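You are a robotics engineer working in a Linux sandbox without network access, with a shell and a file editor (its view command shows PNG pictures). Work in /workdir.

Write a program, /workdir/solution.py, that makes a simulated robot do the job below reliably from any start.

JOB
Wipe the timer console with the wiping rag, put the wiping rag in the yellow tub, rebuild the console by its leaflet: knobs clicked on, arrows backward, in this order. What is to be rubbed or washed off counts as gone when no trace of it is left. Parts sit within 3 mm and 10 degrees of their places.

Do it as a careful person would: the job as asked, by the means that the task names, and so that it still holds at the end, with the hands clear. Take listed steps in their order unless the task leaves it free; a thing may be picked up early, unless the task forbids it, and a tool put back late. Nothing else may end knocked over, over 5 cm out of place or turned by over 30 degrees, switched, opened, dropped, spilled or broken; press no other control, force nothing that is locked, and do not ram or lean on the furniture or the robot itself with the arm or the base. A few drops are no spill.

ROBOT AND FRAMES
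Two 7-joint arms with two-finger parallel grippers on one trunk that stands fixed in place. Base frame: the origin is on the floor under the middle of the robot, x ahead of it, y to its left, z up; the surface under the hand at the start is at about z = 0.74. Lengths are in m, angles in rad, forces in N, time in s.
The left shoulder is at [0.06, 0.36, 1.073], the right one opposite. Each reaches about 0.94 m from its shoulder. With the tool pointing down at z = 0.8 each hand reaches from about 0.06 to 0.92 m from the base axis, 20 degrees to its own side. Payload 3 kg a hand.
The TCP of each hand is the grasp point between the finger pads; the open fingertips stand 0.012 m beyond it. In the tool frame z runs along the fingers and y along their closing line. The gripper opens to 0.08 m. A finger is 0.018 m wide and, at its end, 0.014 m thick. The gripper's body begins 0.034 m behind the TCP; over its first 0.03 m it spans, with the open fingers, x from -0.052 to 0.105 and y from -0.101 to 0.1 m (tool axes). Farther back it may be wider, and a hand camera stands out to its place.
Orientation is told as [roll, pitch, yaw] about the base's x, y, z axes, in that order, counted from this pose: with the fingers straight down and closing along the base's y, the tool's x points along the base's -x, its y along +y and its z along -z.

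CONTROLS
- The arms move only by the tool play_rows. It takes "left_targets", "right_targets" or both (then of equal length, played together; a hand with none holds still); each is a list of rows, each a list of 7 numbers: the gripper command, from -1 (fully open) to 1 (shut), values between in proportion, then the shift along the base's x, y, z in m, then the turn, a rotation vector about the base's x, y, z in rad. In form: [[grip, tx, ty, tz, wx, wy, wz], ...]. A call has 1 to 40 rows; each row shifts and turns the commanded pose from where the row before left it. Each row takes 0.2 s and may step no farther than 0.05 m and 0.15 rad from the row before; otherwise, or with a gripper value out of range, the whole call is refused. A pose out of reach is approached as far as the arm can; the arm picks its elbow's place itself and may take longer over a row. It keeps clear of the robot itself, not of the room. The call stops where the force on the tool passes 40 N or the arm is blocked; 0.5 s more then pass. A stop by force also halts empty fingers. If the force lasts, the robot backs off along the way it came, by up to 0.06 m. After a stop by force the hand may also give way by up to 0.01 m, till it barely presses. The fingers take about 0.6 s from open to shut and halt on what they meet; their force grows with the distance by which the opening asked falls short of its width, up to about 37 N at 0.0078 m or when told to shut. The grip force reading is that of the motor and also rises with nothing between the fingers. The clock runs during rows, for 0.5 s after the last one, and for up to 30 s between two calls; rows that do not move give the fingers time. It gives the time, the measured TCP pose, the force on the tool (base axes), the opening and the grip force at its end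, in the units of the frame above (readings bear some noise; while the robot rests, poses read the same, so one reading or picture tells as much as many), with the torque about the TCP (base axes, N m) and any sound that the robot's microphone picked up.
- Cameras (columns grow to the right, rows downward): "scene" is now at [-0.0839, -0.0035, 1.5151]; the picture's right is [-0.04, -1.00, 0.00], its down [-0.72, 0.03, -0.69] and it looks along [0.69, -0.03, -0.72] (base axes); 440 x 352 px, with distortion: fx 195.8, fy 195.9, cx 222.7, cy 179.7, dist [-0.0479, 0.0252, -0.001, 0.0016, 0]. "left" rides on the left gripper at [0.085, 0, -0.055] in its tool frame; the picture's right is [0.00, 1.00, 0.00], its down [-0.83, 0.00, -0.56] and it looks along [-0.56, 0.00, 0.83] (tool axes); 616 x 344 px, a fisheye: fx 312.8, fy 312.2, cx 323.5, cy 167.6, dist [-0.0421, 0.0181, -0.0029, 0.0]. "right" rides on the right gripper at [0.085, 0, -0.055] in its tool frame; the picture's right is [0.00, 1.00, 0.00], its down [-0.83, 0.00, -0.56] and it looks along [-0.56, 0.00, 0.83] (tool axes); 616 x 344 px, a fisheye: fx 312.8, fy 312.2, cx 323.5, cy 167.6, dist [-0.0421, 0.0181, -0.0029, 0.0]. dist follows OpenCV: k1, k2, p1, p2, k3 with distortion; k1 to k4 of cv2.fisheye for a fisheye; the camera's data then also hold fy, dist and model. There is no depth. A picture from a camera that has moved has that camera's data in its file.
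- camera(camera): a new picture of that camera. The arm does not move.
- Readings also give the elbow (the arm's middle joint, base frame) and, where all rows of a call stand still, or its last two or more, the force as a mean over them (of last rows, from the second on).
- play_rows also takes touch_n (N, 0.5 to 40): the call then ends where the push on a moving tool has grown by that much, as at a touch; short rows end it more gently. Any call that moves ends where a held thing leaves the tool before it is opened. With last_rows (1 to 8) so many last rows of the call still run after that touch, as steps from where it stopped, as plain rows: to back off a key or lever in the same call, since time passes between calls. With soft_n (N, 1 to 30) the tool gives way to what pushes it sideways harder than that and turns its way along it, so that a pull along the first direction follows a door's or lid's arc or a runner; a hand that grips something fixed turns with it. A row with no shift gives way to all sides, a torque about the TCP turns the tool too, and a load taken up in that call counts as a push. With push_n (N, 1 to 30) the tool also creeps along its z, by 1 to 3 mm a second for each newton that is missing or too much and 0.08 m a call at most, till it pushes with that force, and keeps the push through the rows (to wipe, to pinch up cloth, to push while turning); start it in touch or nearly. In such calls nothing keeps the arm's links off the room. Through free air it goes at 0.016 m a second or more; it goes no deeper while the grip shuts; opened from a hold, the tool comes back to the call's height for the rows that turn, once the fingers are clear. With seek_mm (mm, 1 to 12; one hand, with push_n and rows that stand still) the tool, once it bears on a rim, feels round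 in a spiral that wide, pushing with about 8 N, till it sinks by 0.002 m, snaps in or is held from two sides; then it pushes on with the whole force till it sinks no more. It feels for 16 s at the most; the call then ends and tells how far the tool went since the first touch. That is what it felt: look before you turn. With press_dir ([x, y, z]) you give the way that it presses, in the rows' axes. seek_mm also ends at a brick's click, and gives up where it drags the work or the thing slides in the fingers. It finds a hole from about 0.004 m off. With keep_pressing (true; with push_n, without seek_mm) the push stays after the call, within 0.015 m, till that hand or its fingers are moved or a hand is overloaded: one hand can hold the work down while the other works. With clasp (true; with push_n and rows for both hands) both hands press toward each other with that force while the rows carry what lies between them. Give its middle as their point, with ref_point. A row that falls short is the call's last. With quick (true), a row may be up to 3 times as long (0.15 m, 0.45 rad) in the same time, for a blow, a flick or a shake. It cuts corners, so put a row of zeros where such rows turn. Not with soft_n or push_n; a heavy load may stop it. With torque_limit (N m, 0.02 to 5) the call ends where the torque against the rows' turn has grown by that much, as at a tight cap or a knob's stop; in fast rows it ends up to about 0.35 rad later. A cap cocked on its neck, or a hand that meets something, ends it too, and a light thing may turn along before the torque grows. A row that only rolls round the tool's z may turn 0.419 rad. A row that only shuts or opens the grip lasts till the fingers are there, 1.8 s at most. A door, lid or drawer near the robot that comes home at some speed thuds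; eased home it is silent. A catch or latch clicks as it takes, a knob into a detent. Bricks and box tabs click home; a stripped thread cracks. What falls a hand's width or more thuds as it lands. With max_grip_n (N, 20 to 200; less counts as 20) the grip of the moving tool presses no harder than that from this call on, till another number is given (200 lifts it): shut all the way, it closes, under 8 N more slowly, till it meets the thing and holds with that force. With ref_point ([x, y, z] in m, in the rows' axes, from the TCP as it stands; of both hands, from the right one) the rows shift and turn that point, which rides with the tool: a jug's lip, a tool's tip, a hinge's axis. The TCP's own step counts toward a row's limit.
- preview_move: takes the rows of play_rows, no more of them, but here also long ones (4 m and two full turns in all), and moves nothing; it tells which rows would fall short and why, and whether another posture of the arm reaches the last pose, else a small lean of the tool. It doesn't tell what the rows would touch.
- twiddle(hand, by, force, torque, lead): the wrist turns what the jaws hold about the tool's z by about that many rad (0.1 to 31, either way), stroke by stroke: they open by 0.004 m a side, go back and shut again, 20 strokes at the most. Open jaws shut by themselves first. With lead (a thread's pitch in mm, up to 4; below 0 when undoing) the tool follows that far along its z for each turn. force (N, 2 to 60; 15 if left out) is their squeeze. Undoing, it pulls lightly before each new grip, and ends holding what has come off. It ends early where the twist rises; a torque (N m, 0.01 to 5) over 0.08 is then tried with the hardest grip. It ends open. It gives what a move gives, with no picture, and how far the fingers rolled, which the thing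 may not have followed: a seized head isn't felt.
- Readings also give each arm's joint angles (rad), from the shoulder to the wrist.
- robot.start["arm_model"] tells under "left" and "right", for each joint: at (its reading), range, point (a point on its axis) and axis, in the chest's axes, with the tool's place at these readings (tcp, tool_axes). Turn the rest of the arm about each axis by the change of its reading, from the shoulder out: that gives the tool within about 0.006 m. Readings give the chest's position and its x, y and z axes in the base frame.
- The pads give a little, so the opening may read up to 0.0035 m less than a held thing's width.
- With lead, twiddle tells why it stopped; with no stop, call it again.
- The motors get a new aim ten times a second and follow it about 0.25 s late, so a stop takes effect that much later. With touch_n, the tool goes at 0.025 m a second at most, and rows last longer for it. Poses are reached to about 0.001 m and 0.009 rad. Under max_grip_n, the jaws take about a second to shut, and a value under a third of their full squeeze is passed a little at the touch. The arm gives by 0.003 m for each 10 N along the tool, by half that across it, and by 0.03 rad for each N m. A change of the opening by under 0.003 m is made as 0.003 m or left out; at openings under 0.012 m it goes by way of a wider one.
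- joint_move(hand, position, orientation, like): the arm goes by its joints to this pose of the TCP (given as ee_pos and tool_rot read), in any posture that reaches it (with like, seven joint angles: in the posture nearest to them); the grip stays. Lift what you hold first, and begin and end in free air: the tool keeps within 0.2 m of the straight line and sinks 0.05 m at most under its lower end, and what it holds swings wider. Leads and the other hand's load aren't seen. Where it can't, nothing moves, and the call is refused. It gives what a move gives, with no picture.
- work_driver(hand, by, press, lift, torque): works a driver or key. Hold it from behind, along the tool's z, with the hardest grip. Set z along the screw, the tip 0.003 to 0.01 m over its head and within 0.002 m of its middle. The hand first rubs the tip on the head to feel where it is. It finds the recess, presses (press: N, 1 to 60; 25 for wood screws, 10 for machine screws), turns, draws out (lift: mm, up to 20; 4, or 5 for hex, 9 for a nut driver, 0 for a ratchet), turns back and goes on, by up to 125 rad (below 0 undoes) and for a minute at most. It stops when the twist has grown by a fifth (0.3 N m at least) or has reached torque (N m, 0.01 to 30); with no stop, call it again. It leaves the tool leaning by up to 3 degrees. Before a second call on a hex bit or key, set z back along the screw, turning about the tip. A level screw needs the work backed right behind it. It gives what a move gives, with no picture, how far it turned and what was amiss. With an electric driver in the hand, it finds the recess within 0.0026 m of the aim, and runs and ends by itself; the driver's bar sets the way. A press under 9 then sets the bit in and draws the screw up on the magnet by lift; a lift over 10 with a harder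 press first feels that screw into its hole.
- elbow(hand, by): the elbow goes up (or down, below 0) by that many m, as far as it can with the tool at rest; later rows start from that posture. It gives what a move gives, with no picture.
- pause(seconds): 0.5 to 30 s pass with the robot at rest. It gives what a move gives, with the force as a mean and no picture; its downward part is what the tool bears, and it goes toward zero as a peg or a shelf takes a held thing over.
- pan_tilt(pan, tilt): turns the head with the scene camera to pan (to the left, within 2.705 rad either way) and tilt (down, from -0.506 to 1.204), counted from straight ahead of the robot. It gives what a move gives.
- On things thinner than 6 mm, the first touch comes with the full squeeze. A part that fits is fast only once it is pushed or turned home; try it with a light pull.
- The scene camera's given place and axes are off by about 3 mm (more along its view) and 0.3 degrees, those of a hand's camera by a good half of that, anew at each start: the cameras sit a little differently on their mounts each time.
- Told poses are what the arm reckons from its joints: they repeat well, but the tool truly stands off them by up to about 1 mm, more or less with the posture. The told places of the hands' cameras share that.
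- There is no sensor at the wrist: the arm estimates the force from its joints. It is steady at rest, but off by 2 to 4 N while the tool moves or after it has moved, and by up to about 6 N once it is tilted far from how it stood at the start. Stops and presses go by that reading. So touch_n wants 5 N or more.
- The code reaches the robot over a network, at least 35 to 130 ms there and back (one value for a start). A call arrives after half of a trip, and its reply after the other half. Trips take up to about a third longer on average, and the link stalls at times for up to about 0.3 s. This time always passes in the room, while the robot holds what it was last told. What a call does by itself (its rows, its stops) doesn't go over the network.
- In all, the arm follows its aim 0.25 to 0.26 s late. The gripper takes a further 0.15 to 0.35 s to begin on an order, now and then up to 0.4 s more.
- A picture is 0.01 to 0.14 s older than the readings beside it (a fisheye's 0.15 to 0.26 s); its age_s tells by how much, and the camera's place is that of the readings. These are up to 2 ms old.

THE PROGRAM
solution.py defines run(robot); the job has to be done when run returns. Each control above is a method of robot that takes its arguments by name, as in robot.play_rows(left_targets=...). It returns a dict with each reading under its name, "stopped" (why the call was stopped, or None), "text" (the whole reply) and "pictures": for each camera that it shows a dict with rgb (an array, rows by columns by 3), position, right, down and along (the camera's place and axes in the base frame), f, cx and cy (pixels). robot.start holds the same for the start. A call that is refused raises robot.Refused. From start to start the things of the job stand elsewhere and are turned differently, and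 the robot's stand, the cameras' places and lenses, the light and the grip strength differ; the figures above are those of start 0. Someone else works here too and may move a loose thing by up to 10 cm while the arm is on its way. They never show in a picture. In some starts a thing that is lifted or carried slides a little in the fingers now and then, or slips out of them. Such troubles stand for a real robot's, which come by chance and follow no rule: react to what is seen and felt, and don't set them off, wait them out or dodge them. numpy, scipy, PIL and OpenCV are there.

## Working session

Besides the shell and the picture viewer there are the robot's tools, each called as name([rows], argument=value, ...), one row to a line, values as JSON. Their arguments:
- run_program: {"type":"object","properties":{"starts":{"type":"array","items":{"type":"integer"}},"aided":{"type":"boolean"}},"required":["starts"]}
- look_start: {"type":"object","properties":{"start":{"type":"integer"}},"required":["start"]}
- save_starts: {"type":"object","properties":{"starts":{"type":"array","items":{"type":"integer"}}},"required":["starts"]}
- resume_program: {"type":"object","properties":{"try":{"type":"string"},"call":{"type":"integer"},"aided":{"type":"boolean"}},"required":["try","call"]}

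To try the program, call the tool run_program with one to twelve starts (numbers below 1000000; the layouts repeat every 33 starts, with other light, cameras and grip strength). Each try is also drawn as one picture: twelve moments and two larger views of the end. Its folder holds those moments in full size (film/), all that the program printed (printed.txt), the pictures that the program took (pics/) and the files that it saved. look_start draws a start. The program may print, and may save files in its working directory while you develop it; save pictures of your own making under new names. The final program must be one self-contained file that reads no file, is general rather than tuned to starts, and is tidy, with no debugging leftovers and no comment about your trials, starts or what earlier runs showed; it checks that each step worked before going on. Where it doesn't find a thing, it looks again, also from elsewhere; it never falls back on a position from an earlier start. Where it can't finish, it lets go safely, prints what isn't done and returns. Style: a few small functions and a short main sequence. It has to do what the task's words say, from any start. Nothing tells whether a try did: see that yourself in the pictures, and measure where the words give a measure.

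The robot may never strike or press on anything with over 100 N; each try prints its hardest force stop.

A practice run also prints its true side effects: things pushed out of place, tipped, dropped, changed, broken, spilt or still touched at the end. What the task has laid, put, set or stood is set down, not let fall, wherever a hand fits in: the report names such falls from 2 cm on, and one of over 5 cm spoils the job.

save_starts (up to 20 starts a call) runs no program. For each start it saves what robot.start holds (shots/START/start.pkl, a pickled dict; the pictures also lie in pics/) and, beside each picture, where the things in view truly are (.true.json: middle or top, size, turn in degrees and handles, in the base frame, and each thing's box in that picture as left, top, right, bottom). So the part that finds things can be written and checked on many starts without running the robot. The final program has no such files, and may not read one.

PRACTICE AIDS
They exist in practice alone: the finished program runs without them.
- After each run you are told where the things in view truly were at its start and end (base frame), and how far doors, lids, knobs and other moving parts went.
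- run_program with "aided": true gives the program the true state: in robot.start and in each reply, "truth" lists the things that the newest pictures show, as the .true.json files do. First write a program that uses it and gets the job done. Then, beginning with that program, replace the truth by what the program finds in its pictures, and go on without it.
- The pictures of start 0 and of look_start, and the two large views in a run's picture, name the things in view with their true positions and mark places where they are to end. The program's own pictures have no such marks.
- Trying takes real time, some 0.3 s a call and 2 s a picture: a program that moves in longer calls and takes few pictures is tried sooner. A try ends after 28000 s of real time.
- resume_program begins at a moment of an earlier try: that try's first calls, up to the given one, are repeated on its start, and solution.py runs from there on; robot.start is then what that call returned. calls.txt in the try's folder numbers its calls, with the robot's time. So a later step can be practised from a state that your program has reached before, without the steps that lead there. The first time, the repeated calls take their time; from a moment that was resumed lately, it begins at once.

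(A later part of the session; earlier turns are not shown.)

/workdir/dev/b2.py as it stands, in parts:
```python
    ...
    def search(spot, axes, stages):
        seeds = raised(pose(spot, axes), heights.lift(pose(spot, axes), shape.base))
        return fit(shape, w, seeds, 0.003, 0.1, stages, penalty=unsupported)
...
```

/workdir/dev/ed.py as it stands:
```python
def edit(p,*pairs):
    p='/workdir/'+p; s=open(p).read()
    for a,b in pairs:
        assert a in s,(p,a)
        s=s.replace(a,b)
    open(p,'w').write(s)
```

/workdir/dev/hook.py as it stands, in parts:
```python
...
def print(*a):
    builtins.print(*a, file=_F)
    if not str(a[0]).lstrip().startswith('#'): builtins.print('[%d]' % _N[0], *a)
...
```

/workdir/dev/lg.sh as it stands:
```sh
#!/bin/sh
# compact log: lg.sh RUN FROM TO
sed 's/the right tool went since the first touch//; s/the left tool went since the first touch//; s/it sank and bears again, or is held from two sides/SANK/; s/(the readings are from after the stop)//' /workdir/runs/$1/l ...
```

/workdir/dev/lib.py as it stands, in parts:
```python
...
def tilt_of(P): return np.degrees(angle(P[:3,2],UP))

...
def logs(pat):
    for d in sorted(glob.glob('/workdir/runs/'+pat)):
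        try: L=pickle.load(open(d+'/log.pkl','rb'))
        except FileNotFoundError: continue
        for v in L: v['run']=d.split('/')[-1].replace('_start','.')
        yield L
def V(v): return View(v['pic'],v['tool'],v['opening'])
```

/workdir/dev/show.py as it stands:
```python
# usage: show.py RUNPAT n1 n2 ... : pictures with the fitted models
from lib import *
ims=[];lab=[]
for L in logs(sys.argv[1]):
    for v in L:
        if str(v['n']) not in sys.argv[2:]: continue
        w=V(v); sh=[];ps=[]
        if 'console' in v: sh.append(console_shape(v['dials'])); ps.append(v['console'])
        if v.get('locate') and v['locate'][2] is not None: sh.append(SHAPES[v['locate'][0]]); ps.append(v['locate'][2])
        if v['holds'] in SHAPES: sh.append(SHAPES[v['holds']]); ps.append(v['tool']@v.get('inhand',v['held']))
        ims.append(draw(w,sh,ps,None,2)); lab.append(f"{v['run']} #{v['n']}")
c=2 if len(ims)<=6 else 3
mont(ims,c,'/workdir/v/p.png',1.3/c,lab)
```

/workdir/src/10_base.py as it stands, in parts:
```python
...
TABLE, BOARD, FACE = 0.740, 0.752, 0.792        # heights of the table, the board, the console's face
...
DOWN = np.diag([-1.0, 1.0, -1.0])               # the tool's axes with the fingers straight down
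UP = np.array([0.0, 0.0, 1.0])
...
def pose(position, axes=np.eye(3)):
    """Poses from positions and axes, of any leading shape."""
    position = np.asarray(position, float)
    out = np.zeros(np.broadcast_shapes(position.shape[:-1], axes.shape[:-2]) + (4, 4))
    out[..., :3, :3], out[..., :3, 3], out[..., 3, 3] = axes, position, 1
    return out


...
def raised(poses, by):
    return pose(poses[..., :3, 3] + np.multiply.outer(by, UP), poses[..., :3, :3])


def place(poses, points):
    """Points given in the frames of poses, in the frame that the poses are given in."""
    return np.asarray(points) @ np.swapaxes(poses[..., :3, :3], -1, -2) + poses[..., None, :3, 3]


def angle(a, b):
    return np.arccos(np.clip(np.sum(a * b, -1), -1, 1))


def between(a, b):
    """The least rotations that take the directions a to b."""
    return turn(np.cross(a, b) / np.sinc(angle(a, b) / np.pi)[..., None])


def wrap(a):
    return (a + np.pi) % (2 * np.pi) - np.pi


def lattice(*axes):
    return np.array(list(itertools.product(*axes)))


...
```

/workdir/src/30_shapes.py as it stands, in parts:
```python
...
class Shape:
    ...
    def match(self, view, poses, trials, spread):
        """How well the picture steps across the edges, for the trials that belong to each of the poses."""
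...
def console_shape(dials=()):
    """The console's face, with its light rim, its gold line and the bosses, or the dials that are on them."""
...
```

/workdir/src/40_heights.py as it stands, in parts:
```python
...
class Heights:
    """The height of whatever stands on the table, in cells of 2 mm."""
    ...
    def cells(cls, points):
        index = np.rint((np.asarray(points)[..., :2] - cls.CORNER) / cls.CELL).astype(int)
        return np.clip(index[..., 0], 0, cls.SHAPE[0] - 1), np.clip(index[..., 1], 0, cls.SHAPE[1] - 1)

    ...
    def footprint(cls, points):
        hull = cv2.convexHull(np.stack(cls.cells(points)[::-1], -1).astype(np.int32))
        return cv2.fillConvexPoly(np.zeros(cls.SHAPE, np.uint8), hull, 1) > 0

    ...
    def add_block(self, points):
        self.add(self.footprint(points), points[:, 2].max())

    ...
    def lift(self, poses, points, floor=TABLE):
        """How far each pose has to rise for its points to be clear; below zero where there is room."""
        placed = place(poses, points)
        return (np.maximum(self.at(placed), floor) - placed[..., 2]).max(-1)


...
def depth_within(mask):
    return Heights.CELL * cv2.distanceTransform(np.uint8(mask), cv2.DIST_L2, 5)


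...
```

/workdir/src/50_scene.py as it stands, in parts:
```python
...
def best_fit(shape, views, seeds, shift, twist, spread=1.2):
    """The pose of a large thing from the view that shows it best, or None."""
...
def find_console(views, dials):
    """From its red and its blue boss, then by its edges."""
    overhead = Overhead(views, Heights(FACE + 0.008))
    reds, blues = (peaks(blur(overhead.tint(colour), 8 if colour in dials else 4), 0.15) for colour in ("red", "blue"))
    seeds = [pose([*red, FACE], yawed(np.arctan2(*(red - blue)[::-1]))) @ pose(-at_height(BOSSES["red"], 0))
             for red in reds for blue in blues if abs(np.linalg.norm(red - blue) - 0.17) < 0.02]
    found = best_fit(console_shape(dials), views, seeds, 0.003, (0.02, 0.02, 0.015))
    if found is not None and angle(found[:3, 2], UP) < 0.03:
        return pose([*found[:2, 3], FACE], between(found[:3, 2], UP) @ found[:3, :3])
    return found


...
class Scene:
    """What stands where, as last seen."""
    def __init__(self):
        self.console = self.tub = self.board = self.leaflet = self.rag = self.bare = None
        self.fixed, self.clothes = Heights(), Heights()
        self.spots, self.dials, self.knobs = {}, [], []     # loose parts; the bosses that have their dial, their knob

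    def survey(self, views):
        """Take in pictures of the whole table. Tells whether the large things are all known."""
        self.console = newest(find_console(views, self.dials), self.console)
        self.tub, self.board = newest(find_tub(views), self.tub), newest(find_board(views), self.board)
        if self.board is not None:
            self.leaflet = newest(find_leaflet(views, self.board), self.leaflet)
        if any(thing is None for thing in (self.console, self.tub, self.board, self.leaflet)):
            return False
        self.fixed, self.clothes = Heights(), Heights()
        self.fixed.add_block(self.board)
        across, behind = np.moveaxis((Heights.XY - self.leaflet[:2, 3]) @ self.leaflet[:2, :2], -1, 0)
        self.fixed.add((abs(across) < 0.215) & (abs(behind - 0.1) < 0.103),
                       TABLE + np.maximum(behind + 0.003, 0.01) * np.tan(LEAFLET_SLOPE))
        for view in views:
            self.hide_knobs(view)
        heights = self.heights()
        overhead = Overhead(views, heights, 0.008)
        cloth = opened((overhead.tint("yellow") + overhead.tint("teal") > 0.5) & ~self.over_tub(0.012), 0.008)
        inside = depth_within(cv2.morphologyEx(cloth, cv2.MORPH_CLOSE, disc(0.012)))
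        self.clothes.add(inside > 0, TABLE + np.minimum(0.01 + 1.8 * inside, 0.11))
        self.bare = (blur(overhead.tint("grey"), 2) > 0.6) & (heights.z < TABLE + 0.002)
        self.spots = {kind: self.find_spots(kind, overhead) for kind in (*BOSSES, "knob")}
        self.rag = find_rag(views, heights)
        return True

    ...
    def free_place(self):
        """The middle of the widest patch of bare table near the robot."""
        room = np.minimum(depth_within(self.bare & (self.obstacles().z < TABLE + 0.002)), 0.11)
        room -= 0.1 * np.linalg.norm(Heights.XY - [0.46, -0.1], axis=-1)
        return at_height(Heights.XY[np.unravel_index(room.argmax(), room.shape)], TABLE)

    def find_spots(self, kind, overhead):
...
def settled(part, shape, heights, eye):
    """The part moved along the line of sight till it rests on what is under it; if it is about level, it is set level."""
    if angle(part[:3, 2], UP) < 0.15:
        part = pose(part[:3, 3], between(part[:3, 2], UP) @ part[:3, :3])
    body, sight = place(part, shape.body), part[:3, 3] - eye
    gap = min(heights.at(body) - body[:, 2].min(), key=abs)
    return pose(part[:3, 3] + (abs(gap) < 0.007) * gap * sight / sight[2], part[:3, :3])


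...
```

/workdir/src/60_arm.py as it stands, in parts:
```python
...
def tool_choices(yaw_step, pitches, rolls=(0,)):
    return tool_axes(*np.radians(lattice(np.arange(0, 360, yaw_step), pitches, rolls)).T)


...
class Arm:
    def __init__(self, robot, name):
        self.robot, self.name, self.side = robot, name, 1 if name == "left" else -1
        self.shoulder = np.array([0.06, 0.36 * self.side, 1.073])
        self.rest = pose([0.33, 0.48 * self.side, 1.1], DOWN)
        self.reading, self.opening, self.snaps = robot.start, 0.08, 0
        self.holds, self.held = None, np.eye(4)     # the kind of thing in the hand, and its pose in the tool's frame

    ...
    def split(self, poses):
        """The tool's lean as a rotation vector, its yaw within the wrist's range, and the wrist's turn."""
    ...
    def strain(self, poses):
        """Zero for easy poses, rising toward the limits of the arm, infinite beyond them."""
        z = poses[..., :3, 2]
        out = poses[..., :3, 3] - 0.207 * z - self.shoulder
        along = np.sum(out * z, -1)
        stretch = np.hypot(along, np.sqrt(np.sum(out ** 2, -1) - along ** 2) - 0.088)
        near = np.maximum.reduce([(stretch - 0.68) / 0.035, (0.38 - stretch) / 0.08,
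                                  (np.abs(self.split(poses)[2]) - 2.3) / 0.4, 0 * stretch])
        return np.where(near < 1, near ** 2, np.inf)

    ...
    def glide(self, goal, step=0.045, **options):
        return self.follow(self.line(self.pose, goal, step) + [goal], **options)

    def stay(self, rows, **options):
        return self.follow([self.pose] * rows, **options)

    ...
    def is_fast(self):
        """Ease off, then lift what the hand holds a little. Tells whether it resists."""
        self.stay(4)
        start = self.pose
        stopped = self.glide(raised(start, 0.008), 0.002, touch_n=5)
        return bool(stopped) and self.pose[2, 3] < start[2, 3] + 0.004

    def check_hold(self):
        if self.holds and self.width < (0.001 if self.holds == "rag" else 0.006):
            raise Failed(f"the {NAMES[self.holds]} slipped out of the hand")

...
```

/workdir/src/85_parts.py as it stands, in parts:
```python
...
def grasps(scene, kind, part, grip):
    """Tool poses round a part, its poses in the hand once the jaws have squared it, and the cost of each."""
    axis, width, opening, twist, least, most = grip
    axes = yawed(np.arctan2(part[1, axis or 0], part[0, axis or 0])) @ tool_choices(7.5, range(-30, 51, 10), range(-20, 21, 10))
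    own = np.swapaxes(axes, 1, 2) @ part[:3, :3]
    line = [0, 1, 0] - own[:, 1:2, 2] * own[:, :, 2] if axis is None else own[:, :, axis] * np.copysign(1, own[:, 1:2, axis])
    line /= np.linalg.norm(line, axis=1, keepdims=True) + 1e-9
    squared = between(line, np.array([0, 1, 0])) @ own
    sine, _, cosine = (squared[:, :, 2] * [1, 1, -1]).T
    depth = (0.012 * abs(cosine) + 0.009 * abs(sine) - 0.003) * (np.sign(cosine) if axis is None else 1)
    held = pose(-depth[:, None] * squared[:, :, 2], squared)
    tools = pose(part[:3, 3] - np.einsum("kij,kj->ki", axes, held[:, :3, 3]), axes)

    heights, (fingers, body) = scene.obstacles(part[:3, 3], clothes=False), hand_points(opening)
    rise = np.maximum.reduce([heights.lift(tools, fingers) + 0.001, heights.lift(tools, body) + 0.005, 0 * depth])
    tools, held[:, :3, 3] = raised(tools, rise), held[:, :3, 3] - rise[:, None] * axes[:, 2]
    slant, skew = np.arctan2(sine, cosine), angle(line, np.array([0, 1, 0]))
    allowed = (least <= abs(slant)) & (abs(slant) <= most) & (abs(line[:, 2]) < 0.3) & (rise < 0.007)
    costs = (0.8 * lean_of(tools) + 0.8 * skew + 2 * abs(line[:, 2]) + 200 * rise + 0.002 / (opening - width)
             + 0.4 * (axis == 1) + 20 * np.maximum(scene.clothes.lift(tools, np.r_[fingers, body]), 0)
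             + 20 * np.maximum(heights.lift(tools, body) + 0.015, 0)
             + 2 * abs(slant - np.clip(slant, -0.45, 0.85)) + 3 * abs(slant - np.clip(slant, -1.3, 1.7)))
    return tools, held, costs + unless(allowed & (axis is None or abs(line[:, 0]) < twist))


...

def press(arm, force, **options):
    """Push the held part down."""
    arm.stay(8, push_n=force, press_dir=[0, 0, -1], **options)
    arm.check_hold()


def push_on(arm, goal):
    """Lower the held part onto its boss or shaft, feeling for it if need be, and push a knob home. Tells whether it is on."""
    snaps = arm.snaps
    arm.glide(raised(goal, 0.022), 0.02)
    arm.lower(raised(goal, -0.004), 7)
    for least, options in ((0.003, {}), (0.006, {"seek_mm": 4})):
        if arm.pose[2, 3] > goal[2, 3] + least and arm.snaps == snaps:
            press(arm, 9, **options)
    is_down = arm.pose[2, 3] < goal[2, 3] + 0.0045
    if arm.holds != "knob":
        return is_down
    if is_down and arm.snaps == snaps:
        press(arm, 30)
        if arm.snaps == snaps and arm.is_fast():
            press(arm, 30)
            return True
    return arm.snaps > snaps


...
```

View /workdir/v/p.png

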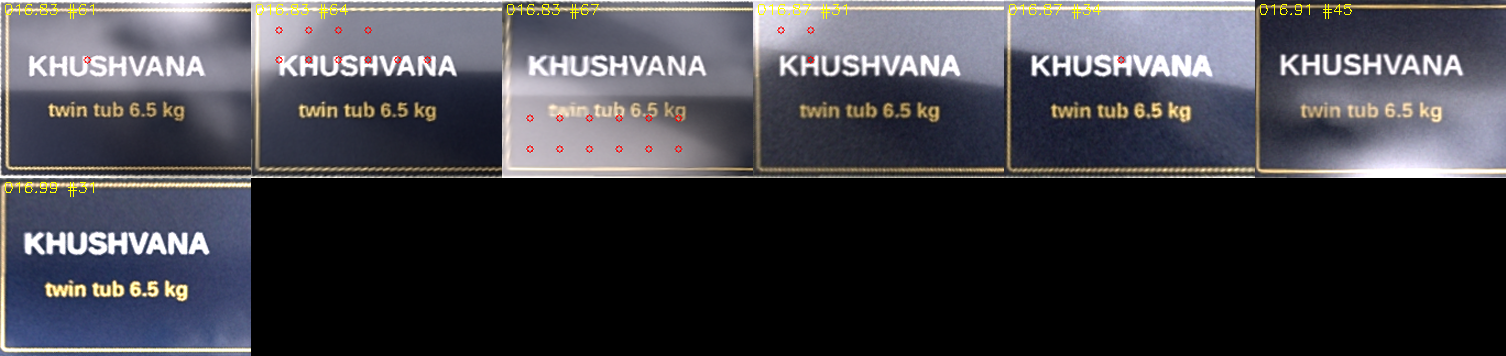

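```bash
cd /workdir && python3 - <<'E'
import sys,re; sys.path.insert(0,'dev')
from ed import edit
edit('src/85_parts.py',
('''def press(arm, force, **options):
    """Push the held part down."""
    arm.stay(8, push_n=force, press_dir=[0, 0, -1], **options)
    arm.check_hold()


''','''def push_home(arm):
    arm.glide(raised(arm.pose, -0.02), 0.001, touch_n=30)


'''),
('''            press(arm, 9, **options)
''','''            arm.stay(8, push_n=9, press_dir=[0, 0, -1], **options)
    arm.check_hold()
'''),
('''        press(arm, 30)
        if arm.snaps == snaps and arm.is_fast():
            press(arm, 30)
''','''        push_home(arm)
        if arm.snaps == snaps and arm.is_fast():
            push_home(arm)
'''))
edit('src/50_scene.py',
('''        return pose([*found[:2, 3], FACE], between(found[:3, 2], UP) @ found[:3, :3])
''','''        return levelled(found)
'''),
('''        self.fixed.add_block(self.board)
''','''        self.fixed.add_block(self.board)
        underside = lattice(np.linspace(-0.22, 0.22, 45), np.linspace(-0.05, 0.05, 11), [BOARD - FACE])
        self.console = raised(self.console, self.fixed.lift(self.console, underside))
'''),
('''        part = pose(part[:3, 3], between(part[:3, 2], UP) @ part[:3, :3])
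''','''        part = levelled(part)
'''))
edit('src/10_base.py',('''def wrap(a):''','''def levelled(frame):
    return pose(frame[:3, 3], between(frame[:3, 2], UP) @ frame[:3, :3])


def wrap(a):'''))
E
cat > dev/sum.py <<'E'
# short account of runs: anomalies and final errors
import sys,glob,re,pickle,numpy as np
for d in sorted(glob.glob('/workdir/runs/'+sys.argv[1])):
    try: T=open(d+'/log.txt').read().splitlines()
    except FileNotFoundError: continue
    ev=[]
    for l in T:
        n=re.match(r'\s*#(\d+)',l); n=n.group(1) if n else ''
        if not n and not l.startswith(('Done','calls')): ev.append('!!'+l[:70])
        elif 'limit at' in l: ev.append(f'#{n} STOP'+re.search(r'at (\d+) N',l).group(1))
        elif 'SET DOWN' in l: ev.append(f'#{n} setdown'+l.split('tilt')[-1])
        elif 'seek_mm' in l: ev.append(f'#{n} seek'+('' if 'sank' in l else '?')+str([round(float(x)*1000) for x in re.findall(r'-?[\d.]+',l.split('touch: ')[-1].split(']')[0])[:3]]).replace(' ',''))
        elif 'locate' in l and l.endswith('None'): ev.append(f'#{n} none')
        elif 'preview' in l: ev.append(f'#{n} preview')
        elif 'seated' in l and 'False' in l: ev.append(f'#{n} unseated')
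        elif 'GRIP' in l and 'rag' in l: ev.append(f'#{n} rag{l.split()[2][0]}'+l.split(' w ')[1].split()[0])
        elif 'dusty' in l: ev.append('d'+l.split()[-1])
        elif 'sight_tub' in l: ev.append('tub'+l.split()[2])
        elif 'in_hand' in l:
            m=np.array(eval(l.split('moved ')[1].split(']')[0]+']')); q=eval(l.split()[3])[0]
            if np.linalg.norm(m)>4.5 or q<0.02: ev.append(f'#{n} slid{np.linalg.norm(m):.0f}(q{q})')
        elif 'locate' in l and 'err' in l:
            e=np.array(eval(l.split('err ')[1].split(']')[0]+']'))
            if np.linalg.norm(e)>4.5: ev.append(f'#{n} locerr{np.linalg.norm(e):.0f}')
        if 'heard' in l and 'snap' not in l: ev.append(f'#{n} '+l[l.index('heard'):][:30])
    print(d.split('/')[-1],'L%d'%(int(d.split('start')[-1])%33),' '.join(ev))
E
python3 dev/sum.py '016_*'; dev/lg.sh 016_start83 12 75 | grep -v "^#[0-9]* console"
```

```text
016_start83 L17 #19 ragl0.0086 #32 ragl0.0067 #49 ragr0.0045 d1 d10 d12 tub[0.062] #209 setdown 2 #227 seek[0,1,-8]
016_start87 L21 #19 ragl0.0079 d3 d1 tub[0.035] #89 slid7(q0.008) #113 setdown 3 #126 slid5(q0.114) #130 seek[-4,1,-8] #152 seek[2,1,-8] #170 slid10(q0.065) #176 seek[-4,-2,-9] #198 STOP52
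016_start91 L25 #19 ragl0.0079 #33 ragr0.0083 d0 tub[0.153] #106 setdown 0
016_start99 L0 #19 ragl0.007 d0 tub[0.058] #66 slid10(q0.14) #76 locerr6 #132 setdown 2 #146 slid7(q0.081) #150 seek[0,-2,-8] #194 setdown 87 #201 none #217 setdown 57
#12 tub [0.18, 0.241, 0.222, 0.05, 0.226] [0.598 0.225]
#12 survey True [0.521, -0.185, 0.792] yaw 114 tilt 0 | err [0.9, 0.7, 0.0] yaw 0 truetilt 0 {'red': [[0.76, -0.21]], 'green': [[0.77, 0.09]], 'blue': [[0.73, -0.07]], 'knob': [[0.7, -0.12], [0.75, -0
 #18 t29 l {'touch_n': 6} [0.6335, 0.4105, 0.756] F [-0.5, -1.3, 1.6] w 0.08 TOUCH
#19 GRIP left rag [0.6339, 0.4107, 0.7564] yaw -45 pitch -0 roll 0 w 0.0086 slant 180
 #23 t44 l {'touch_n': 6} [0.3582, -0.2721, 0.7644] F [-1.1, 0.4, 0.7] w 0.008 
 #31 t54 l {'touch_n': 6} [0.362, -0.2726, 0.7547] F [0.2, 0.4, 3.4] w 0.08 
#32 GRIP left rag [0.3622, -0.2721, 0.7547] yaw -105 pitch -0 roll 0 w 0.0067 slant 180
 #36 t65 l {'touch_n': 6} [0.3578, -0.2718, 0.7654] F [0.4, -0.6, 1.4] w 0.0067 
 #48 t83 r {'touch_n': 6} [0.3802, -0.2345, 0.7639] F [-0.2, 0.6, 1.9] w 0.08 TOUCH
#49 GRIP right rag [0.3802, -0.2346, 0.7638] yaw 45 pitch 15 roll 10 w 0.0045 slant 180
 #53 t95 r {'touch_n': 6} [0.5834, -0.3221, 0.8089] F [0.2, -0.7, 1.4] w 0.0045 TOUCH
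 #54 t104 r {'push_n': 6} [0.5757, -0.2861, 0.8076] F [0.6, -3.2, 7.6] w 0.0045 
 #55 t112 r {'push_n': 6} [0.5768, -0.3892, 0.8077] F [-1.6, -2.3, 6.4] w 0.0045 
 #56 t121 r {'push_n': 6} [0.5922, -0.2983, 0.8074] F [1.1, -3.6, 9.0] w 0.0045 
 #57 t125 r {'push_n': 6} [0.6004, -0.2529, 0.8078] F [-1.2, -0.8, 5.6] w 0.0045 
#61 dusty 1
#64 dusty 10
#67 dusty 12
#67 tub [] None
#71 sight_tub [0.062] [0.595 0.227] [[0.597, 0.228, 0.767]]
 #75 t165 r {'touch_n': 6} [0.5942, 0.2265, 0.7777] F [0.7, -1.1, -1.1] w 0.0045 
Done.
calls 233 pictures 44 lowest elbow 1.123 cpu 25
```

```bash
cd /workdir && dev/lg.sh 016_start99 175 240 | grep -v "^#[0-9]* console"; cd dev; python3 show.py 016_start99 197 201 204 207
```

```text
#175 seated knob green True [0.286, 0.178] [0.597, -0.339, 0.816] yaw -90 tilt 2 | err [-0.5, 1.0, 3.8] yaw 0 truetilt 0
#178 locate knob [0.052, 0.115] [0.81, -0.208, 0.751] yaw 3 tilt 122 | err [1.8, 0.7, -0.4] yaw -179 truetilt 122
#181 locate knob [0.106, 0.059] [0.81, -0.209, 0.751] yaw 2 tilt 122 | err [2.4, 0.4, -0.4] yaw -180 truetilt 122
 #186 t312 r {'touch_n': 8} [0.8029, -0.2098, 0.7559] F [-2.8, 1.8, 4.7] w 0.048 
#187 GRIP right knob [0.8022, -0.2098, 0.7567] yaw 10 pitch 10 roll 0 w 0.0315 slant -112
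#187 aim blue None
 #191 t321 r {'touch_n': 6} [0.4051, -0.0409, 0.757] F [0.3, 2.3, 1.5] w 0.0314 TOUCH
#194 SET DOWN [0.4052, -0.0409, 0.8068] yaw 120 pitch -25 roll 0 tilt 87
#197 locate knob [0.06, 0.117] [0.395, -0.021, 0.751] yaw -72 tilt 123 | err [-1.3, -0.6, -0.3] yaw -1 truetilt 122
#201 locate knob [0.032, 0.011, 0.016, 0.022, 0.032] None
#204 locate knob [0.031, 0.066, 0.037, 0.066] [0.395, -0.022, 0.751] yaw 107 tilt 122 | err [-1.2, -2.1, -0.4] yaw 178 truetilt 122
 #209 t354 l {'touch_n': 8} [0.398, -0.0291, 0.7551] F [-1.9, -1.7, 2.0] w 0.048 
#210 GRIP left knob [0.398, -0.0291, 0.7552] yaw -73 pitch -20 roll -0 w 0.0309 slant 102
#210 aim blue None
 #214 t362 l {'touch_n': 6} [0.3982, -0.0392, 0.7551] F [0.2, -1.3, 1.7] w 0.0309 TOUCH
#217 SET DOWN [0.3982, -0.0393, 0.8048] yaw -105 pitch 45 roll -0 tilt 57
#220 locate knob [0.147] [0.392, -0.056, 0.751] yaw 75 tilt 0 | err [-1.3, -0.4, 0.0] yaw 0 truetilt 0
#224 locate knob [0.154, 0.153] [0.392, -0.057, 0.751] yaw 75 tilt 0 | err [-1.4, -1.1, 0.0] yaw -0 truetilt 0
 #228 t386 r {'touch_n': 8} [0.3918, -0.0563, 0.7608] F [0.0, 1.5, -0.3] w 0.044 
#229 GRIP right knob [0.3918, -0.0564, 0.7607] yaw 165 pitch 0 roll 0 w 0.0114 slant -0
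#231 in_hand knob [0.097] moved [0.9, 0.9, -1.2] [0.596, -0.254, 0.876] yaw -89 tilt 2 | err [-0.7, 0.5, 2.3] yaw -0 truetilt 1
#231 aim blue [0.5977, -0.2537, 0.8237] yaw 0 pitch 2 roll 0
 #233 t397 r {'touch_n': 7} [0.5983, -0.2545, 0.8234] F [-1.1, 1.2, -0.9] w 0.0114 TOUCH
 #234 t399 r {'push_n': 30} [0.598, -0.2548, 0.8218] F [-10.7, -0.1, 30.9] w 0.0114  heard: snap
#238 seated knob blue True [0.28, 0.19] [0.597, -0.253, 0.816] yaw -90 tilt 2 | err [-0.5, 2.0, 4.0] yaw 0 truetilt 0
Done.
calls 239 pictures 44 lowest elbow 1.0738 cpu 33
```

View /workdir/v/p.png

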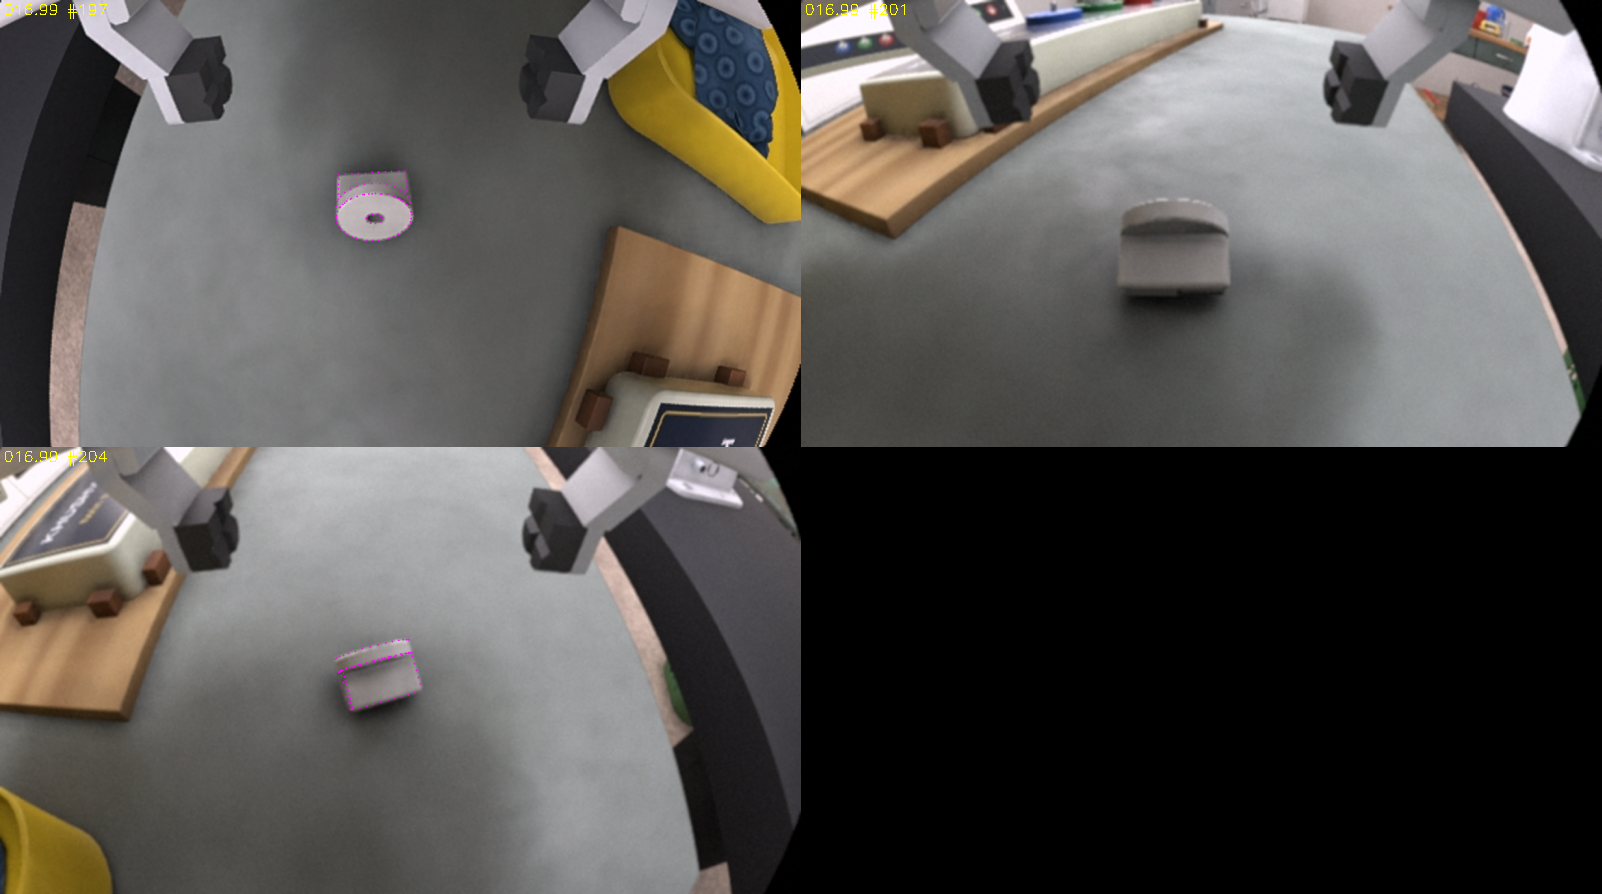

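```bash
cd /workdir && python3 - <<'E'
import sys,re; sys.path.insert(0,'dev')
from ed import edit
edit('src/50_scene.py',
('''    found = best_fit(console_shape(dials), views, seeds, 0.003, (0.02, 0.02, 0.015))
    if found is not None and angle(found[:3, 2], UP) < 0.03:
        return levelled(found)
    return found
''','''    return best_fit(console_shape(dials), views, seeds, 0.003, (0.02, 0.02, 0.015))


def rested(console, board):
    """The console set onto the board. It can be aslant only where it hangs far over the board's edge."""
    on_board = Heights.footprint(board)
    if depth_within(on_board)[Heights.cells(console[:3, 3])] > 0.025 or angle(console[:3, 2], UP) < 0.035:
        console = levelled(console)
    underside = place(console, lattice(np.linspace(-0.22, 0.22, 45), np.linspace(-0.05, 0.05, 11), [BOARD - FACE]))
    return raised(console, (np.where(on_board[Heights.cells(underside)], BOARD, TABLE - 0.003) - underside[:, 2]).max())
'''),
('''        underside = lattice(np.linspace(-0.22, 0.22, 45), np.linspace(-0.05, 0.05, 11), [BOARD - FACE])
        self.console = raised(self.console, self.fixed.lift(self.console, underside))
''',''),
('''        self.fixed, self.clothes = Heights(), Heights()
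        self.fixed.add_block''','''        self.console, self.fixed, self.clothes = rested(self.console, self.board), Heights(), Heights()
        self.fixed.add_block'''),
('''        room -= 0.1 * np.linalg.norm(Heights.XY - [0.46, -0.1], axis=-1)
''','''        room -= 0.1 * np.linalg.norm(Heights.XY - [0.46, -0.1], axis=-1)
        room -= 0.5 * np.maximum(0.38 - np.linalg.norm(abs(Heights.XY) - SHOULDER[:2], axis=-1), 0)
'''))
edit('src/10_base.py',('DOWN = ','SHOULDER = np.array([0.06, 0.36, 1.073])        # the left one\nDOWN = '))
edit('src/60_arm.py',('np.array([0.06, 0.36 * self.side, 1.073])','SHOULDER * [1, self.side, 1]'),('(0.38 - stretch) / 0.08','(0.38 - stretch) / 0.11'))
edit('src/85_parts.py',('tool_choices(7.5, range(-30, 51, 10), range(-20, 21, 10))','tool_choices(7.5, (-25, -18, -10, 0, 10, 20, 30, 40, 45), range(-20, 21, 10))'))
E
cd dev && python3 - <<'E'
from lib import *
for L in logs('016_*'):
    for i,v in enumerate(L):
        if 'survey' in v:
            S=Scene(); S.survey([V(u) for u in L[i-4:i+1]]); t=[t for u in L[i-4:i+1] for t in u['truth'] if t['name']=='timer console'][0]
            print(v['run'],np.round((S.console[:3,3]-t['centre']-[0,0,.007])*1000,1),round(tilt_of(S.console),1),t['tilt'],np.round(S.free_place(),2),np.round(S.board[:,0],3))
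E
cd ..; ./build.sh dev/hook.py
```

```text
016.83 [0.8 0.9 0. ] 0.0 0 [0.39 0.15 0.74] [0.514 0.774 0.774 0.514]
016.83 [-0.3 -0.2  0. ] 0.0 0 [0.38 0.14 0.74] [0.516 0.774 0.774 0.516]
016.87 [-1.8 -2.1  0.1] 3.8 4 [ 0.4  -0.28  0.74] [0.512 0.512 0.774 0.774]
016.87 [-1.9 -1.6  0.6] 3.9 4 [ 0.4  -0.27  0.74] [0.51  0.772 0.775 0.513]
016.91 [-3.2  0.3  0. ] 0.0 0 [ 0.46 -0.1   0.74] [0.612 0.872 0.872 0.612]
016.91 [-2.9  0.7  0. ] 0.0 0 [ 0.46 -0.1   0.74] [0.614 0.872 0.872 0.614]
016.99 [-0.5  0.7  0. ] 0.0 0 [ 0.4  -0.1   0.74] [0.514 0.514 0.774 0.774]
016.99 [-0.7  1.5  0. ] 0.0 0 [ 0.4  -0.03  0.74] [0.514 0.774 0.774 0.514]
1329 solution.py
```

run_program(starts=[100,101,102,103,106,107,108,109], aided=true)

```text
start 100: the program ran to its end; ended at 731 s after 416 calls; force stops 1, the hardest at 41 N; side effects: none; picture: runs/017_start100/film.png
truly, at the start (base frame, m): wiping rag middle [0.62, 0.422, 0.756], its own corners [[0.69, 0.397, 0.742], [0.693, 0.475, 0.755], [0.551, 0.444, 0.741], [0.644, 0.431, 0.76]], 23% lying open; timer console middle [0.59, -0.2, 0.785], turned -90.0 degrees; rag tub top [0.601, 0.211, 0.744], turned -94.0 degrees; blue dial middle [0.751, -0.033, 0.756], turned -167.0 degrees; green dial middle [0.757, 0.108, 0.754], turned 71.0 degrees; red dial middle [0.707, -0.154, 0.756], turned -91.0 degrees; timer knob middle [0.765, -0.126, 0.763], turned -93.0 degrees; timer knob middle [0.774, -0.373, 0.763], turned 171.0 degrees; timer knob middle [0.773, -0.463, 0.763], turned -92.0 degrees; console parts board middle [0.645, -0.2, 0.753], turned -90.0 degrees; yellow tub middle [0.601, 0.211, 0.767], turned -94.0 degrees; console leaflet middle [0.929, -0.217, 0.873], turned -92.0 degrees
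truly, at the end (base frame, m): wiping rag middle [0.613, 0.218, 0.764], its own corners [[0.65, 0.158, 0.745], [0.677, 0.233, 0.759], [0.626, 0.238, 0.745], [0.63, 0.216, 0.792]], 20% lying open; timer console middle [0.591, -0.201, 0.785], turned -90.0 degrees; rag tub top [0.601, 0.211, 0.744], turned -94.0 degrees; blue dial middle [0.596, -0.155, 0.796], turned -90.0 degrees; green dial middle [0.597, -0.241, 0.796], turned -90.0 degrees; red dial middle [0.597, -0.326, 0.796], turned -90.0 degrees; timer knob middle [0.597, -0.156, 0.812], turned -90.0 degrees; timer knob middle [0.597, -0.241, 0.812], turned -90.0 degrees; timer knob middle [0.597, -0.326, 0.812], turned -90.0 degrees; door middle [0.151, 0.872, 0.999], turned to 0.0 degrees (shut 0.0, open 100.0)
truly, parts that move: door turns from 0 (shut) to 100 (open) degrees: 0 at the start, 0 to 0 on the way, 0 at the end
[156] mount: the knob slipped out of the hand
[182] mount: a finger met something at the knob
[207] mount: a finger met something at the knob
[297] mount: the knob slipped out of the hand
[416] Done.
[416] calls 416 pictures 81 lowest elbow 1.114 cpu 72

start 101: the program ran to its end; ended at 380 s after 224 calls; force stops 0; side effects: none; picture: runs/017_start101/film.png
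truly, at the start (base frame, m): wiping rag middle [0.67, 0.372, 0.756], its own corners [[0.74, 0.347, 0.742], [0.743, 0.425, 0.755], [0.601, 0.394, 0.741], [0.694, 0.382, 0.76]], 23% lying open; timer console middle [0.64, -0.25, 0.785], turned -90.0 degrees; rag tub top [0.643, 0.17, 0.744], turned -94.0 degrees; blue dial middle [0.755, -0.094, 0.756], turned 28.0 degrees; green dial middle [0.795, 0.043, 0.756], turned -123.0 degrees; red dial middle [0.781, -0.376, 0.756], turned -41.0 degrees; timer knob middle [0.778, -0.204, 0.763], turned 68.0 degrees; timer knob middle [0.835, -0.472, 0.758], turned 61.0 degrees; timer knob middle [0.773, -0.49, 0.763], turned -15.0 degrees; yellow tub middle [0.643, 0.17, 0.767], turned -94.0 degrees; console parts board middle [0.695, -0.25, 0.753], turned -90.0 degrees; yellow t-shirt middle [0.876, 0.206, 0.775], its own corners (two of the hem, then the upper outer ends) [[0.971, 0.22, 0.742], [0.885, 0.24, 0.742], [0.799, 0.273, 0.741], [0.915, 0.119, 0.741]], the middle of its top edge [0.79, 0.156, 0.749], 22% lying open
truly, at the end (base frame, m): wiping rag middle [0.639, 0.167, 0.762], its own corners [[0.706, 0.131, 0.745], [0.702, 0.197, 0.764], [0.659, 0.192, 0.745], [0.654, 0.16, 0.777]], 23% lying open; timer console middle [0.641, -0.249, 0.785], turned -90.0 degrees; blue dial middle [0.647, -0.204, 0.796], turned -89.0 degrees; green dial middle [0.647, -0.289, 0.796], turned -91.0 degrees; red dial middle [0.647, -0.374, 0.796], turned -90.0 degrees; timer knob middle [0.647, -0.204, 0.812], turned -90.0 degrees; timer knob middle [0.647, -0.289, 0.812], turned -90.0 degrees; timer knob middle [0.647, -0.374, 0.812], turned -90.0 degrees; door middle [0.2, 0.822, 0.999], turned to 0.0 degrees (shut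 0.0, open 100.0)
truly, parts that move: door turns from 0 (shut) to 100 (open) degrees: 0 at the start, 0 to 0 on the way, 0 at the end
[224] Done.
[224] calls 224 pictures 43 lowest elbow 1.1161 cpu 27

start 102: the program ran to its end; ended at 370 s after 225 calls; force stops 1, the hardest at 40 N; side effects: none; picture: runs/017_start102/film.png
truly, at the start (base frame, m): wiping rag middle [0.67, 0.472, 0.756], its own corners [[0.74, 0.447, 0.742], [0.743, 0.525, 0.755], [0.601, 0.494, 0.741], [0.694, 0.482, 0.76]], 23% lying open; timer console middle [0.64, -0.15, 0.785], turned -90.0 degrees; rag tub top [0.659, 0.265, 0.744], turned -89.0 degrees; blue dial middle [0.772, 0.122, 0.756], turned 145.0 degrees; green dial middle [0.878, 0.162, 0.744], turned -164.0 degrees; red dial middle [0.819, -0.235, 0.756], turned -60.0 degrees; timer knob middle [0.783, -0.082, 0.763], turned -57.0 degrees; timer knob middle [0.837, -0.337, 0.758], turned -121.0 degrees; timer knob middle [0.802, -0.436, 0.763], turned -60.0 degrees; console parts board middle [0.695, -0.15, 0.753], turned -90.0 degrees; yellow tub middle [0.659, 0.265, 0.767], turned -89.0 degrees; yellow t-shirt middle [0.876, 0.306, 0.775], its own corners (two of the hem, then the upper outer ends) [[0.971, 0.32, 0.742], [0.885, 0.34, 0.742], [0.799, 0.373, 0.741], [0.915, 0.219, 0.741]], the middle of its top edge [0.79, 0.256, 0.749], 22% lying open; console leaflet middle [0.979, -0.146, 0.873], turned -91.0 degrees
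truly, at the end (base frame, m): wiping rag middle [0.661, 0.272, 0.762], its own corners [[0.721, 0.241, 0.745], [0.728, 0.296, 0.76], [0.703, 0.296, 0.745], [0.679, 0.273, 0.783]], 22% lying open; timer console middle [0.641, -0.15, 0.785], turned -90.0 degrees; rag tub top [0.659, 0.265, 0.744], turned -89.0 degrees; blue dial middle [0.647, -0.105, 0.796], turned -90.0 degrees; green dial middle [0.647, -0.19, 0.796], turned -91.0 degrees; red dial middle [0.647, -0.275, 0.796], turned -89.0 degrees; timer knob middle [0.647, -0.275, 0.812], turned -90.0 degrees; timer knob middle [0.647, -0.105, 0.812], turned -90.0 degrees; timer knob middle [0.647, -0.19, 0.812], turned -90.0 degrees
[225] Done.
[225] calls 225 pictures 44 lowest elbow 1.0931 cpu 30

start 103: the program ran to its end; ended at 291 s after 178 calls; force stops 1, the hardest at 42 N; side effects: none; picture: runs/017_start103/film.png
truly, at the start (base frame, m): wiping rag middle [0.62, 0.322, 0.756], its own corners [[0.69, 0.297, 0.742], [0.693, 0.375, 0.755], [0.551, 0.344, 0.741], [0.644, 0.331, 0.76]], 23% lying open; timer console middle [0.59, -0.3, 0.785], turned -90.0 degrees; rag tub top [0.602, 0.129, 0.744], turned -107.0 degrees; blue dial middle [0.77, -0.15, 0.756], turned 165.0 degrees; green dial middle [0.757, -0.008, 0.756], turned -1.0 degrees; red dial middle [0.761, -0.316, 0.756], turned 147.0 degrees; timer knob middle [0.698, -0.231, 0.763], turned -151.0 degrees; timer knob middle [0.715, -0.44, 0.763], turned 178.0 degrees; timer knob middle [0.636, -0.578, 0.763], turned -13.0 degrees; yellow tub middle [0.602, 0.129, 0.767], turned -107.0 degrees; console parts board middle [0.645, -0.3, 0.753], turned -90.0 degrees
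truly, at the end (base frame, m): wiping rag middle [0.597, 0.142, 0.761], its own corners [[0.653, 0.114, 0.748], [0.645, 0.184, 0.755], [0.609, 0.177, 0.745], [0.625, 0.143, 0.753]], 20% lying open; timer console middle [0.591, -0.3, 0.785], turned -90.0 degrees; rag tub top [0.602, 0.129, 0.744], turned -107.0 degrees; blue dial middle [0.597, -0.255, 0.796], turned -90.0 degrees; green dial middle [0.597, -0.34, 0.796], turned -91.0 degrees; red dial middle [0.597, -0.425, 0.796], turned -90.0 degrees; timer knob middle [0.597, -0.425, 0.812], turned -90.0 degrees; timer knob middle [0.597, -0.34, 0.812], turned -90.0 degrees; timer knob middle [0.597, -0.255, 0.812], turned -90.0 degrees; door middle [0.151, 0.772, 0.999], turned to 0.0 degrees (shut 0.0, open 100.0)
truly, parts that move: door turns from 0 (shut) to 100 (open) degrees: 0 at the start, 0 to 0 on the way, 0 at the end
[178] Done.
[178] calls 178 pictures 37 lowest elbow 1.1029 cpu 21

start 106: the program ran to its end; ended at 413 s after 242 calls; force stops 0; side effects: none; picture: runs/017_start106/film.png
truly, at the start (base frame, m): wiping rag middle [0.67, 0.472, 0.756], its own corners [[0.74, 0.447, 0.742], [0.743, 0.525, 0.755], [0.601, 0.494, 0.741], [0.694, 0.482, 0.76]], 23% lying open; timer console middle [0.64, -0.15, 0.785], turned -90.0 degrees; rag tub top [0.642, 0.277, 0.744], turned -91.0 degrees; blue dial middle [0.773, 0.0, 0.756], turned -55.0 degrees; green dial middle [0.852, 0.176, 0.744], turned -93.0 degrees; red dial middle [0.756, -0.299, 0.756], turned 171.0 degrees; timer knob middle [0.807, -0.081, 0.763], turned -116.0 degrees; timer knob middle [0.79, -0.385, 0.763], turned -138.0 degrees; timer knob middle [0.805, -0.447, 0.763], turned -8.0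 degrees; yellow tub middle [0.642, 0.277, 0.767], turned -91.0 degrees; yellow t-shirt middle [0.876, 0.306, 0.775], its own corners (two of the hem, then the upper outer ends) [[0.971, 0.32, 0.742], [0.885, 0.34, 0.742], [0.799, 0.373, 0.741], [0.915, 0.219, 0.741]], the middle of its top edge [0.79, 0.256, 0.749], 22% lying open
truly, at the end (base frame, m): wiping rag middle [0.624, 0.292, 0.761], its own corners [[0.7, 0.319, 0.75], [0.619, 0.334, 0.745], [0.694, 0.269, 0.755], [0.579, 0.257, 0.747]], 19% lying open; timer console middle [0.64, -0.151, 0.785], turned -90.0 degrees; rag tub top [0.642, 0.277, 0.744], turned -91.0 degrees; blue dial middle [0.646, -0.106, 0.796], turned -92.0 degrees; green dial middle [0.646, -0.192, 0.796], turned -90.0 degrees; red dial middle [0.647, -0.276, 0.796], turned -90.0 degrees; timer knob middle [0.646, -0.106, 0.812], turned -90.0 degrees; timer knob middle [0.646, -0.191, 0.812], turned -90.0 degrees; timer knob middle [0.646, -0.276, 0.812], turned -90.0 degrees
[53] stow: the rag is not all in the tub
[145] mount: the blue dial slipped out of the hand
[242] Done.
[242] calls 242 pictures 56 lowest elbow 1.0769 cpu 34

start 107: the program ran to its end; ended at 549 s after 344 calls; force stops 0; side effects: none; picture: runs/017_start107/film.png
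truly, at the start (base frame, m): wiping rag middle [0.62, 0.422, 0.756], its own corners [[0.69, 0.397, 0.742], [0.693, 0.475, 0.755], [0.551, 0.444, 0.741], [0.644, 0.431, 0.76]], 23% lying open; timer console middle [0.59, -0.2, 0.785], turned -90.0 degrees; rag tub top [0.598, 0.222, 0.744], turned -95.0 degrees; blue dial middle [0.779, -0.049, 0.755], turned 98.0 degrees; green dial middle [0.774, 0.089, 0.756], turned -75.0 degrees; red dial middle [0.763, -0.293, 0.756], turned 48.0 degrees; timer knob middle [0.765, -0.121, 0.763], turned 89.0 degrees; timer knob middle [0.786, -0.407, 0.758], turned -55.0 degrees; timer knob middle [0.657, -0.491, 0.763], turned 127.0 degrees; console parts board middle [0.645, -0.2, 0.753], turned -90.0 degrees; yellow tub middle [0.598, 0.222, 0.767], turned -95.0 degrees; yellow t-shirt middle [0.826, 0.256, 0.775], its own corners (two of the hem, then the upper outer ends) [[0.922, 0.27, 0.742], [0.835, 0.29, 0.742], [0.75, 0.323, 0.741], [0.865, 0.169, 0.741]], the middle of its top edge [0.74, 0.206, 0.749], 22% lying open; console leaflet middle [0.92, -0.2, 0.873], turned -90.0 degrees; teal t-shirt middle [0.739, -0.608, 0.769], its own corners (two of the hem, then the upper outer ends) [[0.793, -0.592, 0.741], [0.781, -0.655, 0.741], [0.747, -0.708, 0.742], [0.694, -0.592, 0.741]], the middle of its top edge [0.744, -0.662, 0.767], 21% lying open
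truly, at the end (base frame, m): wiping rag middle [0.604, 0.371, 0.762], its own corners [[0.656, 0.286, 0.76], [0.59, 0.37, 0.746], [0.589, 0.342, 0.75], [0.61, 0.379, 0.771]], 17% lying open; timer console middle [0.591, -0.201, 0.785], turned -90.0 degrees; rag tub top [0.614, 0.366, 0.744], turned -135.0 degrees; blue dial middle [0.597, -0.156, 0.796], turned -90.0 degrees; green dial middle [0.597, -0.24, 0.796], turned -90.0 degrees; red dial middle [0.597, -0.326, 0.796], turned -89.0 degrees; timer knob middle [0.597, -0.326, 0.812], turned -89.0 degrees; timer knob middle [0.597, -0.156, 0.812], turned -90.0 degrees; timer knob middle [0.597, -0.241, 0.812], turned -89.0 degrees; door middle [0.151, 0.872, 0.999], turned to 0.0 degrees (shut 0.0, open 100.0)
truly, parts that move: door turns from 0 (shut) to 100 (open) degrees: 0 at the start, 0 to 0 on the way, 0 at the end
[56] stow: the rag is not all in the tub
[103] stow: the rag is not all in the tub
[141] stow: the rag is not all in the tub
[344] Done.
[344] calls 344 pictures 82 lowest elbow 1.1052 cpu 47

start 108: the program ran to its end; ended at 307 s after 176 calls; force stops 0; side effects: none; picture: runs/017_start108/film.png
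truly, at the start (base frame, m): wiping rag middle [0.67, 0.472, 0.756], its own corners [[0.74, 0.447, 0.742], [0.743, 0.525, 0.755], [0.601, 0.494, 0.741], [0.694, 0.482, 0.76]], 23% lying open; timer console middle [0.64, -0.15, 0.785], turned -90.0 degrees; rag tub top [0.652, 0.264, 0.744], turned -87.0 degrees; blue dial middle [0.806, 0.011, 0.756], turned 44.0 degrees; green dial middle [0.807, 0.117, 0.756], turned -55.0 degrees; red dial middle [0.693, -0.431, 0.756], turned 58.0 degrees; timer knob middle [0.808, -0.07, 0.763], turned -55.0 degrees; timer knob middle [0.749, -0.306, 0.763], turned 148.0 degrees; timer knob middle [0.824, -0.436, 0.763], turned -44.0 degrees; yellow tub middle [0.652, 0.264, 0.767], turned -87.0 degrees; console parts board middle [0.695, -0.15, 0.753], turned -90.0 degrees; console leaflet middle [0.973, -0.159, 0.873], turned -90.0 degrees
truly, at the end (base frame, m): wiping rag middle [0.652, 0.271, 0.764], its own corners [[0.712, 0.231, 0.747], [0.717, 0.3, 0.758], [0.691, 0.303, 0.745], [0.67, 0.277, 0.779]], 21% lying open; timer console middle [0.641, -0.15, 0.785], turned -90.0 degrees; rag tub top [0.652, 0.264, 0.744], turned -87.0 degrees; blue dial middle [0.647, -0.105, 0.796], turned -89.0 degrees; green dial middle [0.647, -0.19, 0.796], turned -89.0 degrees; red dial middle [0.647, -0.275, 0.796], turned -90.0 degrees; timer knob middle [0.647, -0.105, 0.812], turned -90.0 degrees; timer knob middle [0.647, -0.19, 0.812], turned -90.0 degrees; timer knob middle [0.647, -0.275, 0.812], turned -90.0 degrees
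[176] Done.
[176] calls 176 pictures 37 lowest elbow 1.0672 cpu 22

start 109: the program ran to its end; ended at 492 s after 290 calls; force stops 4, the hardest at 50 N; side effects: none; picture: runs/017_start109/film.png
truly, at the start (base frame, m): wiping rag middle [0.72, 0.372, 0.756], its own corners [[0.79, 0.347, 0.742], [0.793, 0.425, 0.755], [0.651, 0.394, 0.741], [0.744, 0.382, 0.76]], 23% lying open; timer console middle [0.69, -0.25, 0.785], turned -90.0 degrees; rag tub top [0.705, 0.176, 0.744], turned -79.0 degrees; blue dial middle [0.86, -0.11, 0.756], turned -88.0 degrees; green dial middle [0.873, 0.052, 0.754], turned -153.0 degrees; red dial middle [0.825, -0.283, 0.756], turned -66.0 degrees; timer knob middle [0.793, -0.187, 0.763], turned 83.0 degrees; timer knob middle [0.842, -0.425, 0.763], turned 177.0 degrees; timer knob middle [0.793, -0.488, 0.763], turned 20.0 degrees; yellow tub middle [0.705, 0.176, 0.767], turned -79.0 degrees; console parts board middle [0.745, -0.25, 0.753], turned -90.0 degrees
truly, at the end (base frame, m): wiping rag middle [0.701, 0.192, 0.76], its own corners [[0.774, 0.184, 0.745], [0.671, 0.23, 0.745], [0.689, 0.185, 0.749], [0.714, 0.186, 0.76]], 25% lying open; timer console middle [0.691, -0.25, 0.785], turned -90.0 degrees; rag tub top [0.705, 0.176, 0.744], turned -79.0 degrees; blue dial middle [0.697, -0.205, 0.796], turned -89.0 degrees; green dial middle [0.698, -0.289, 0.796], turned -89.0 degrees; red dial middle [0.698, -0.375, 0.796], turned -90.0 degrees; timer knob middle [0.697, -0.205, 0.812], turned -90.0 degrees; timer knob middle [0.697, -0.29, 0.812], turned -90.0 degrees; timer knob middle [0.697, -0.375, 0.812], turned -90.0 degrees; door middle [0.25, 0.822, 0.999],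 turned to 0.0 degrees (shut 0.0, open 100.0)
truly, parts that move: door turns from 0 (shut) to 100 (open) degrees: 0 at the start, 0 to 0 on the way, 0 at the end
[24] wipe: the rag caught on something
[53] wipe: the rag caught on something
[290] Done.
[290] calls 290 pictures 56 lowest elbow 1.054 cpu 33
```

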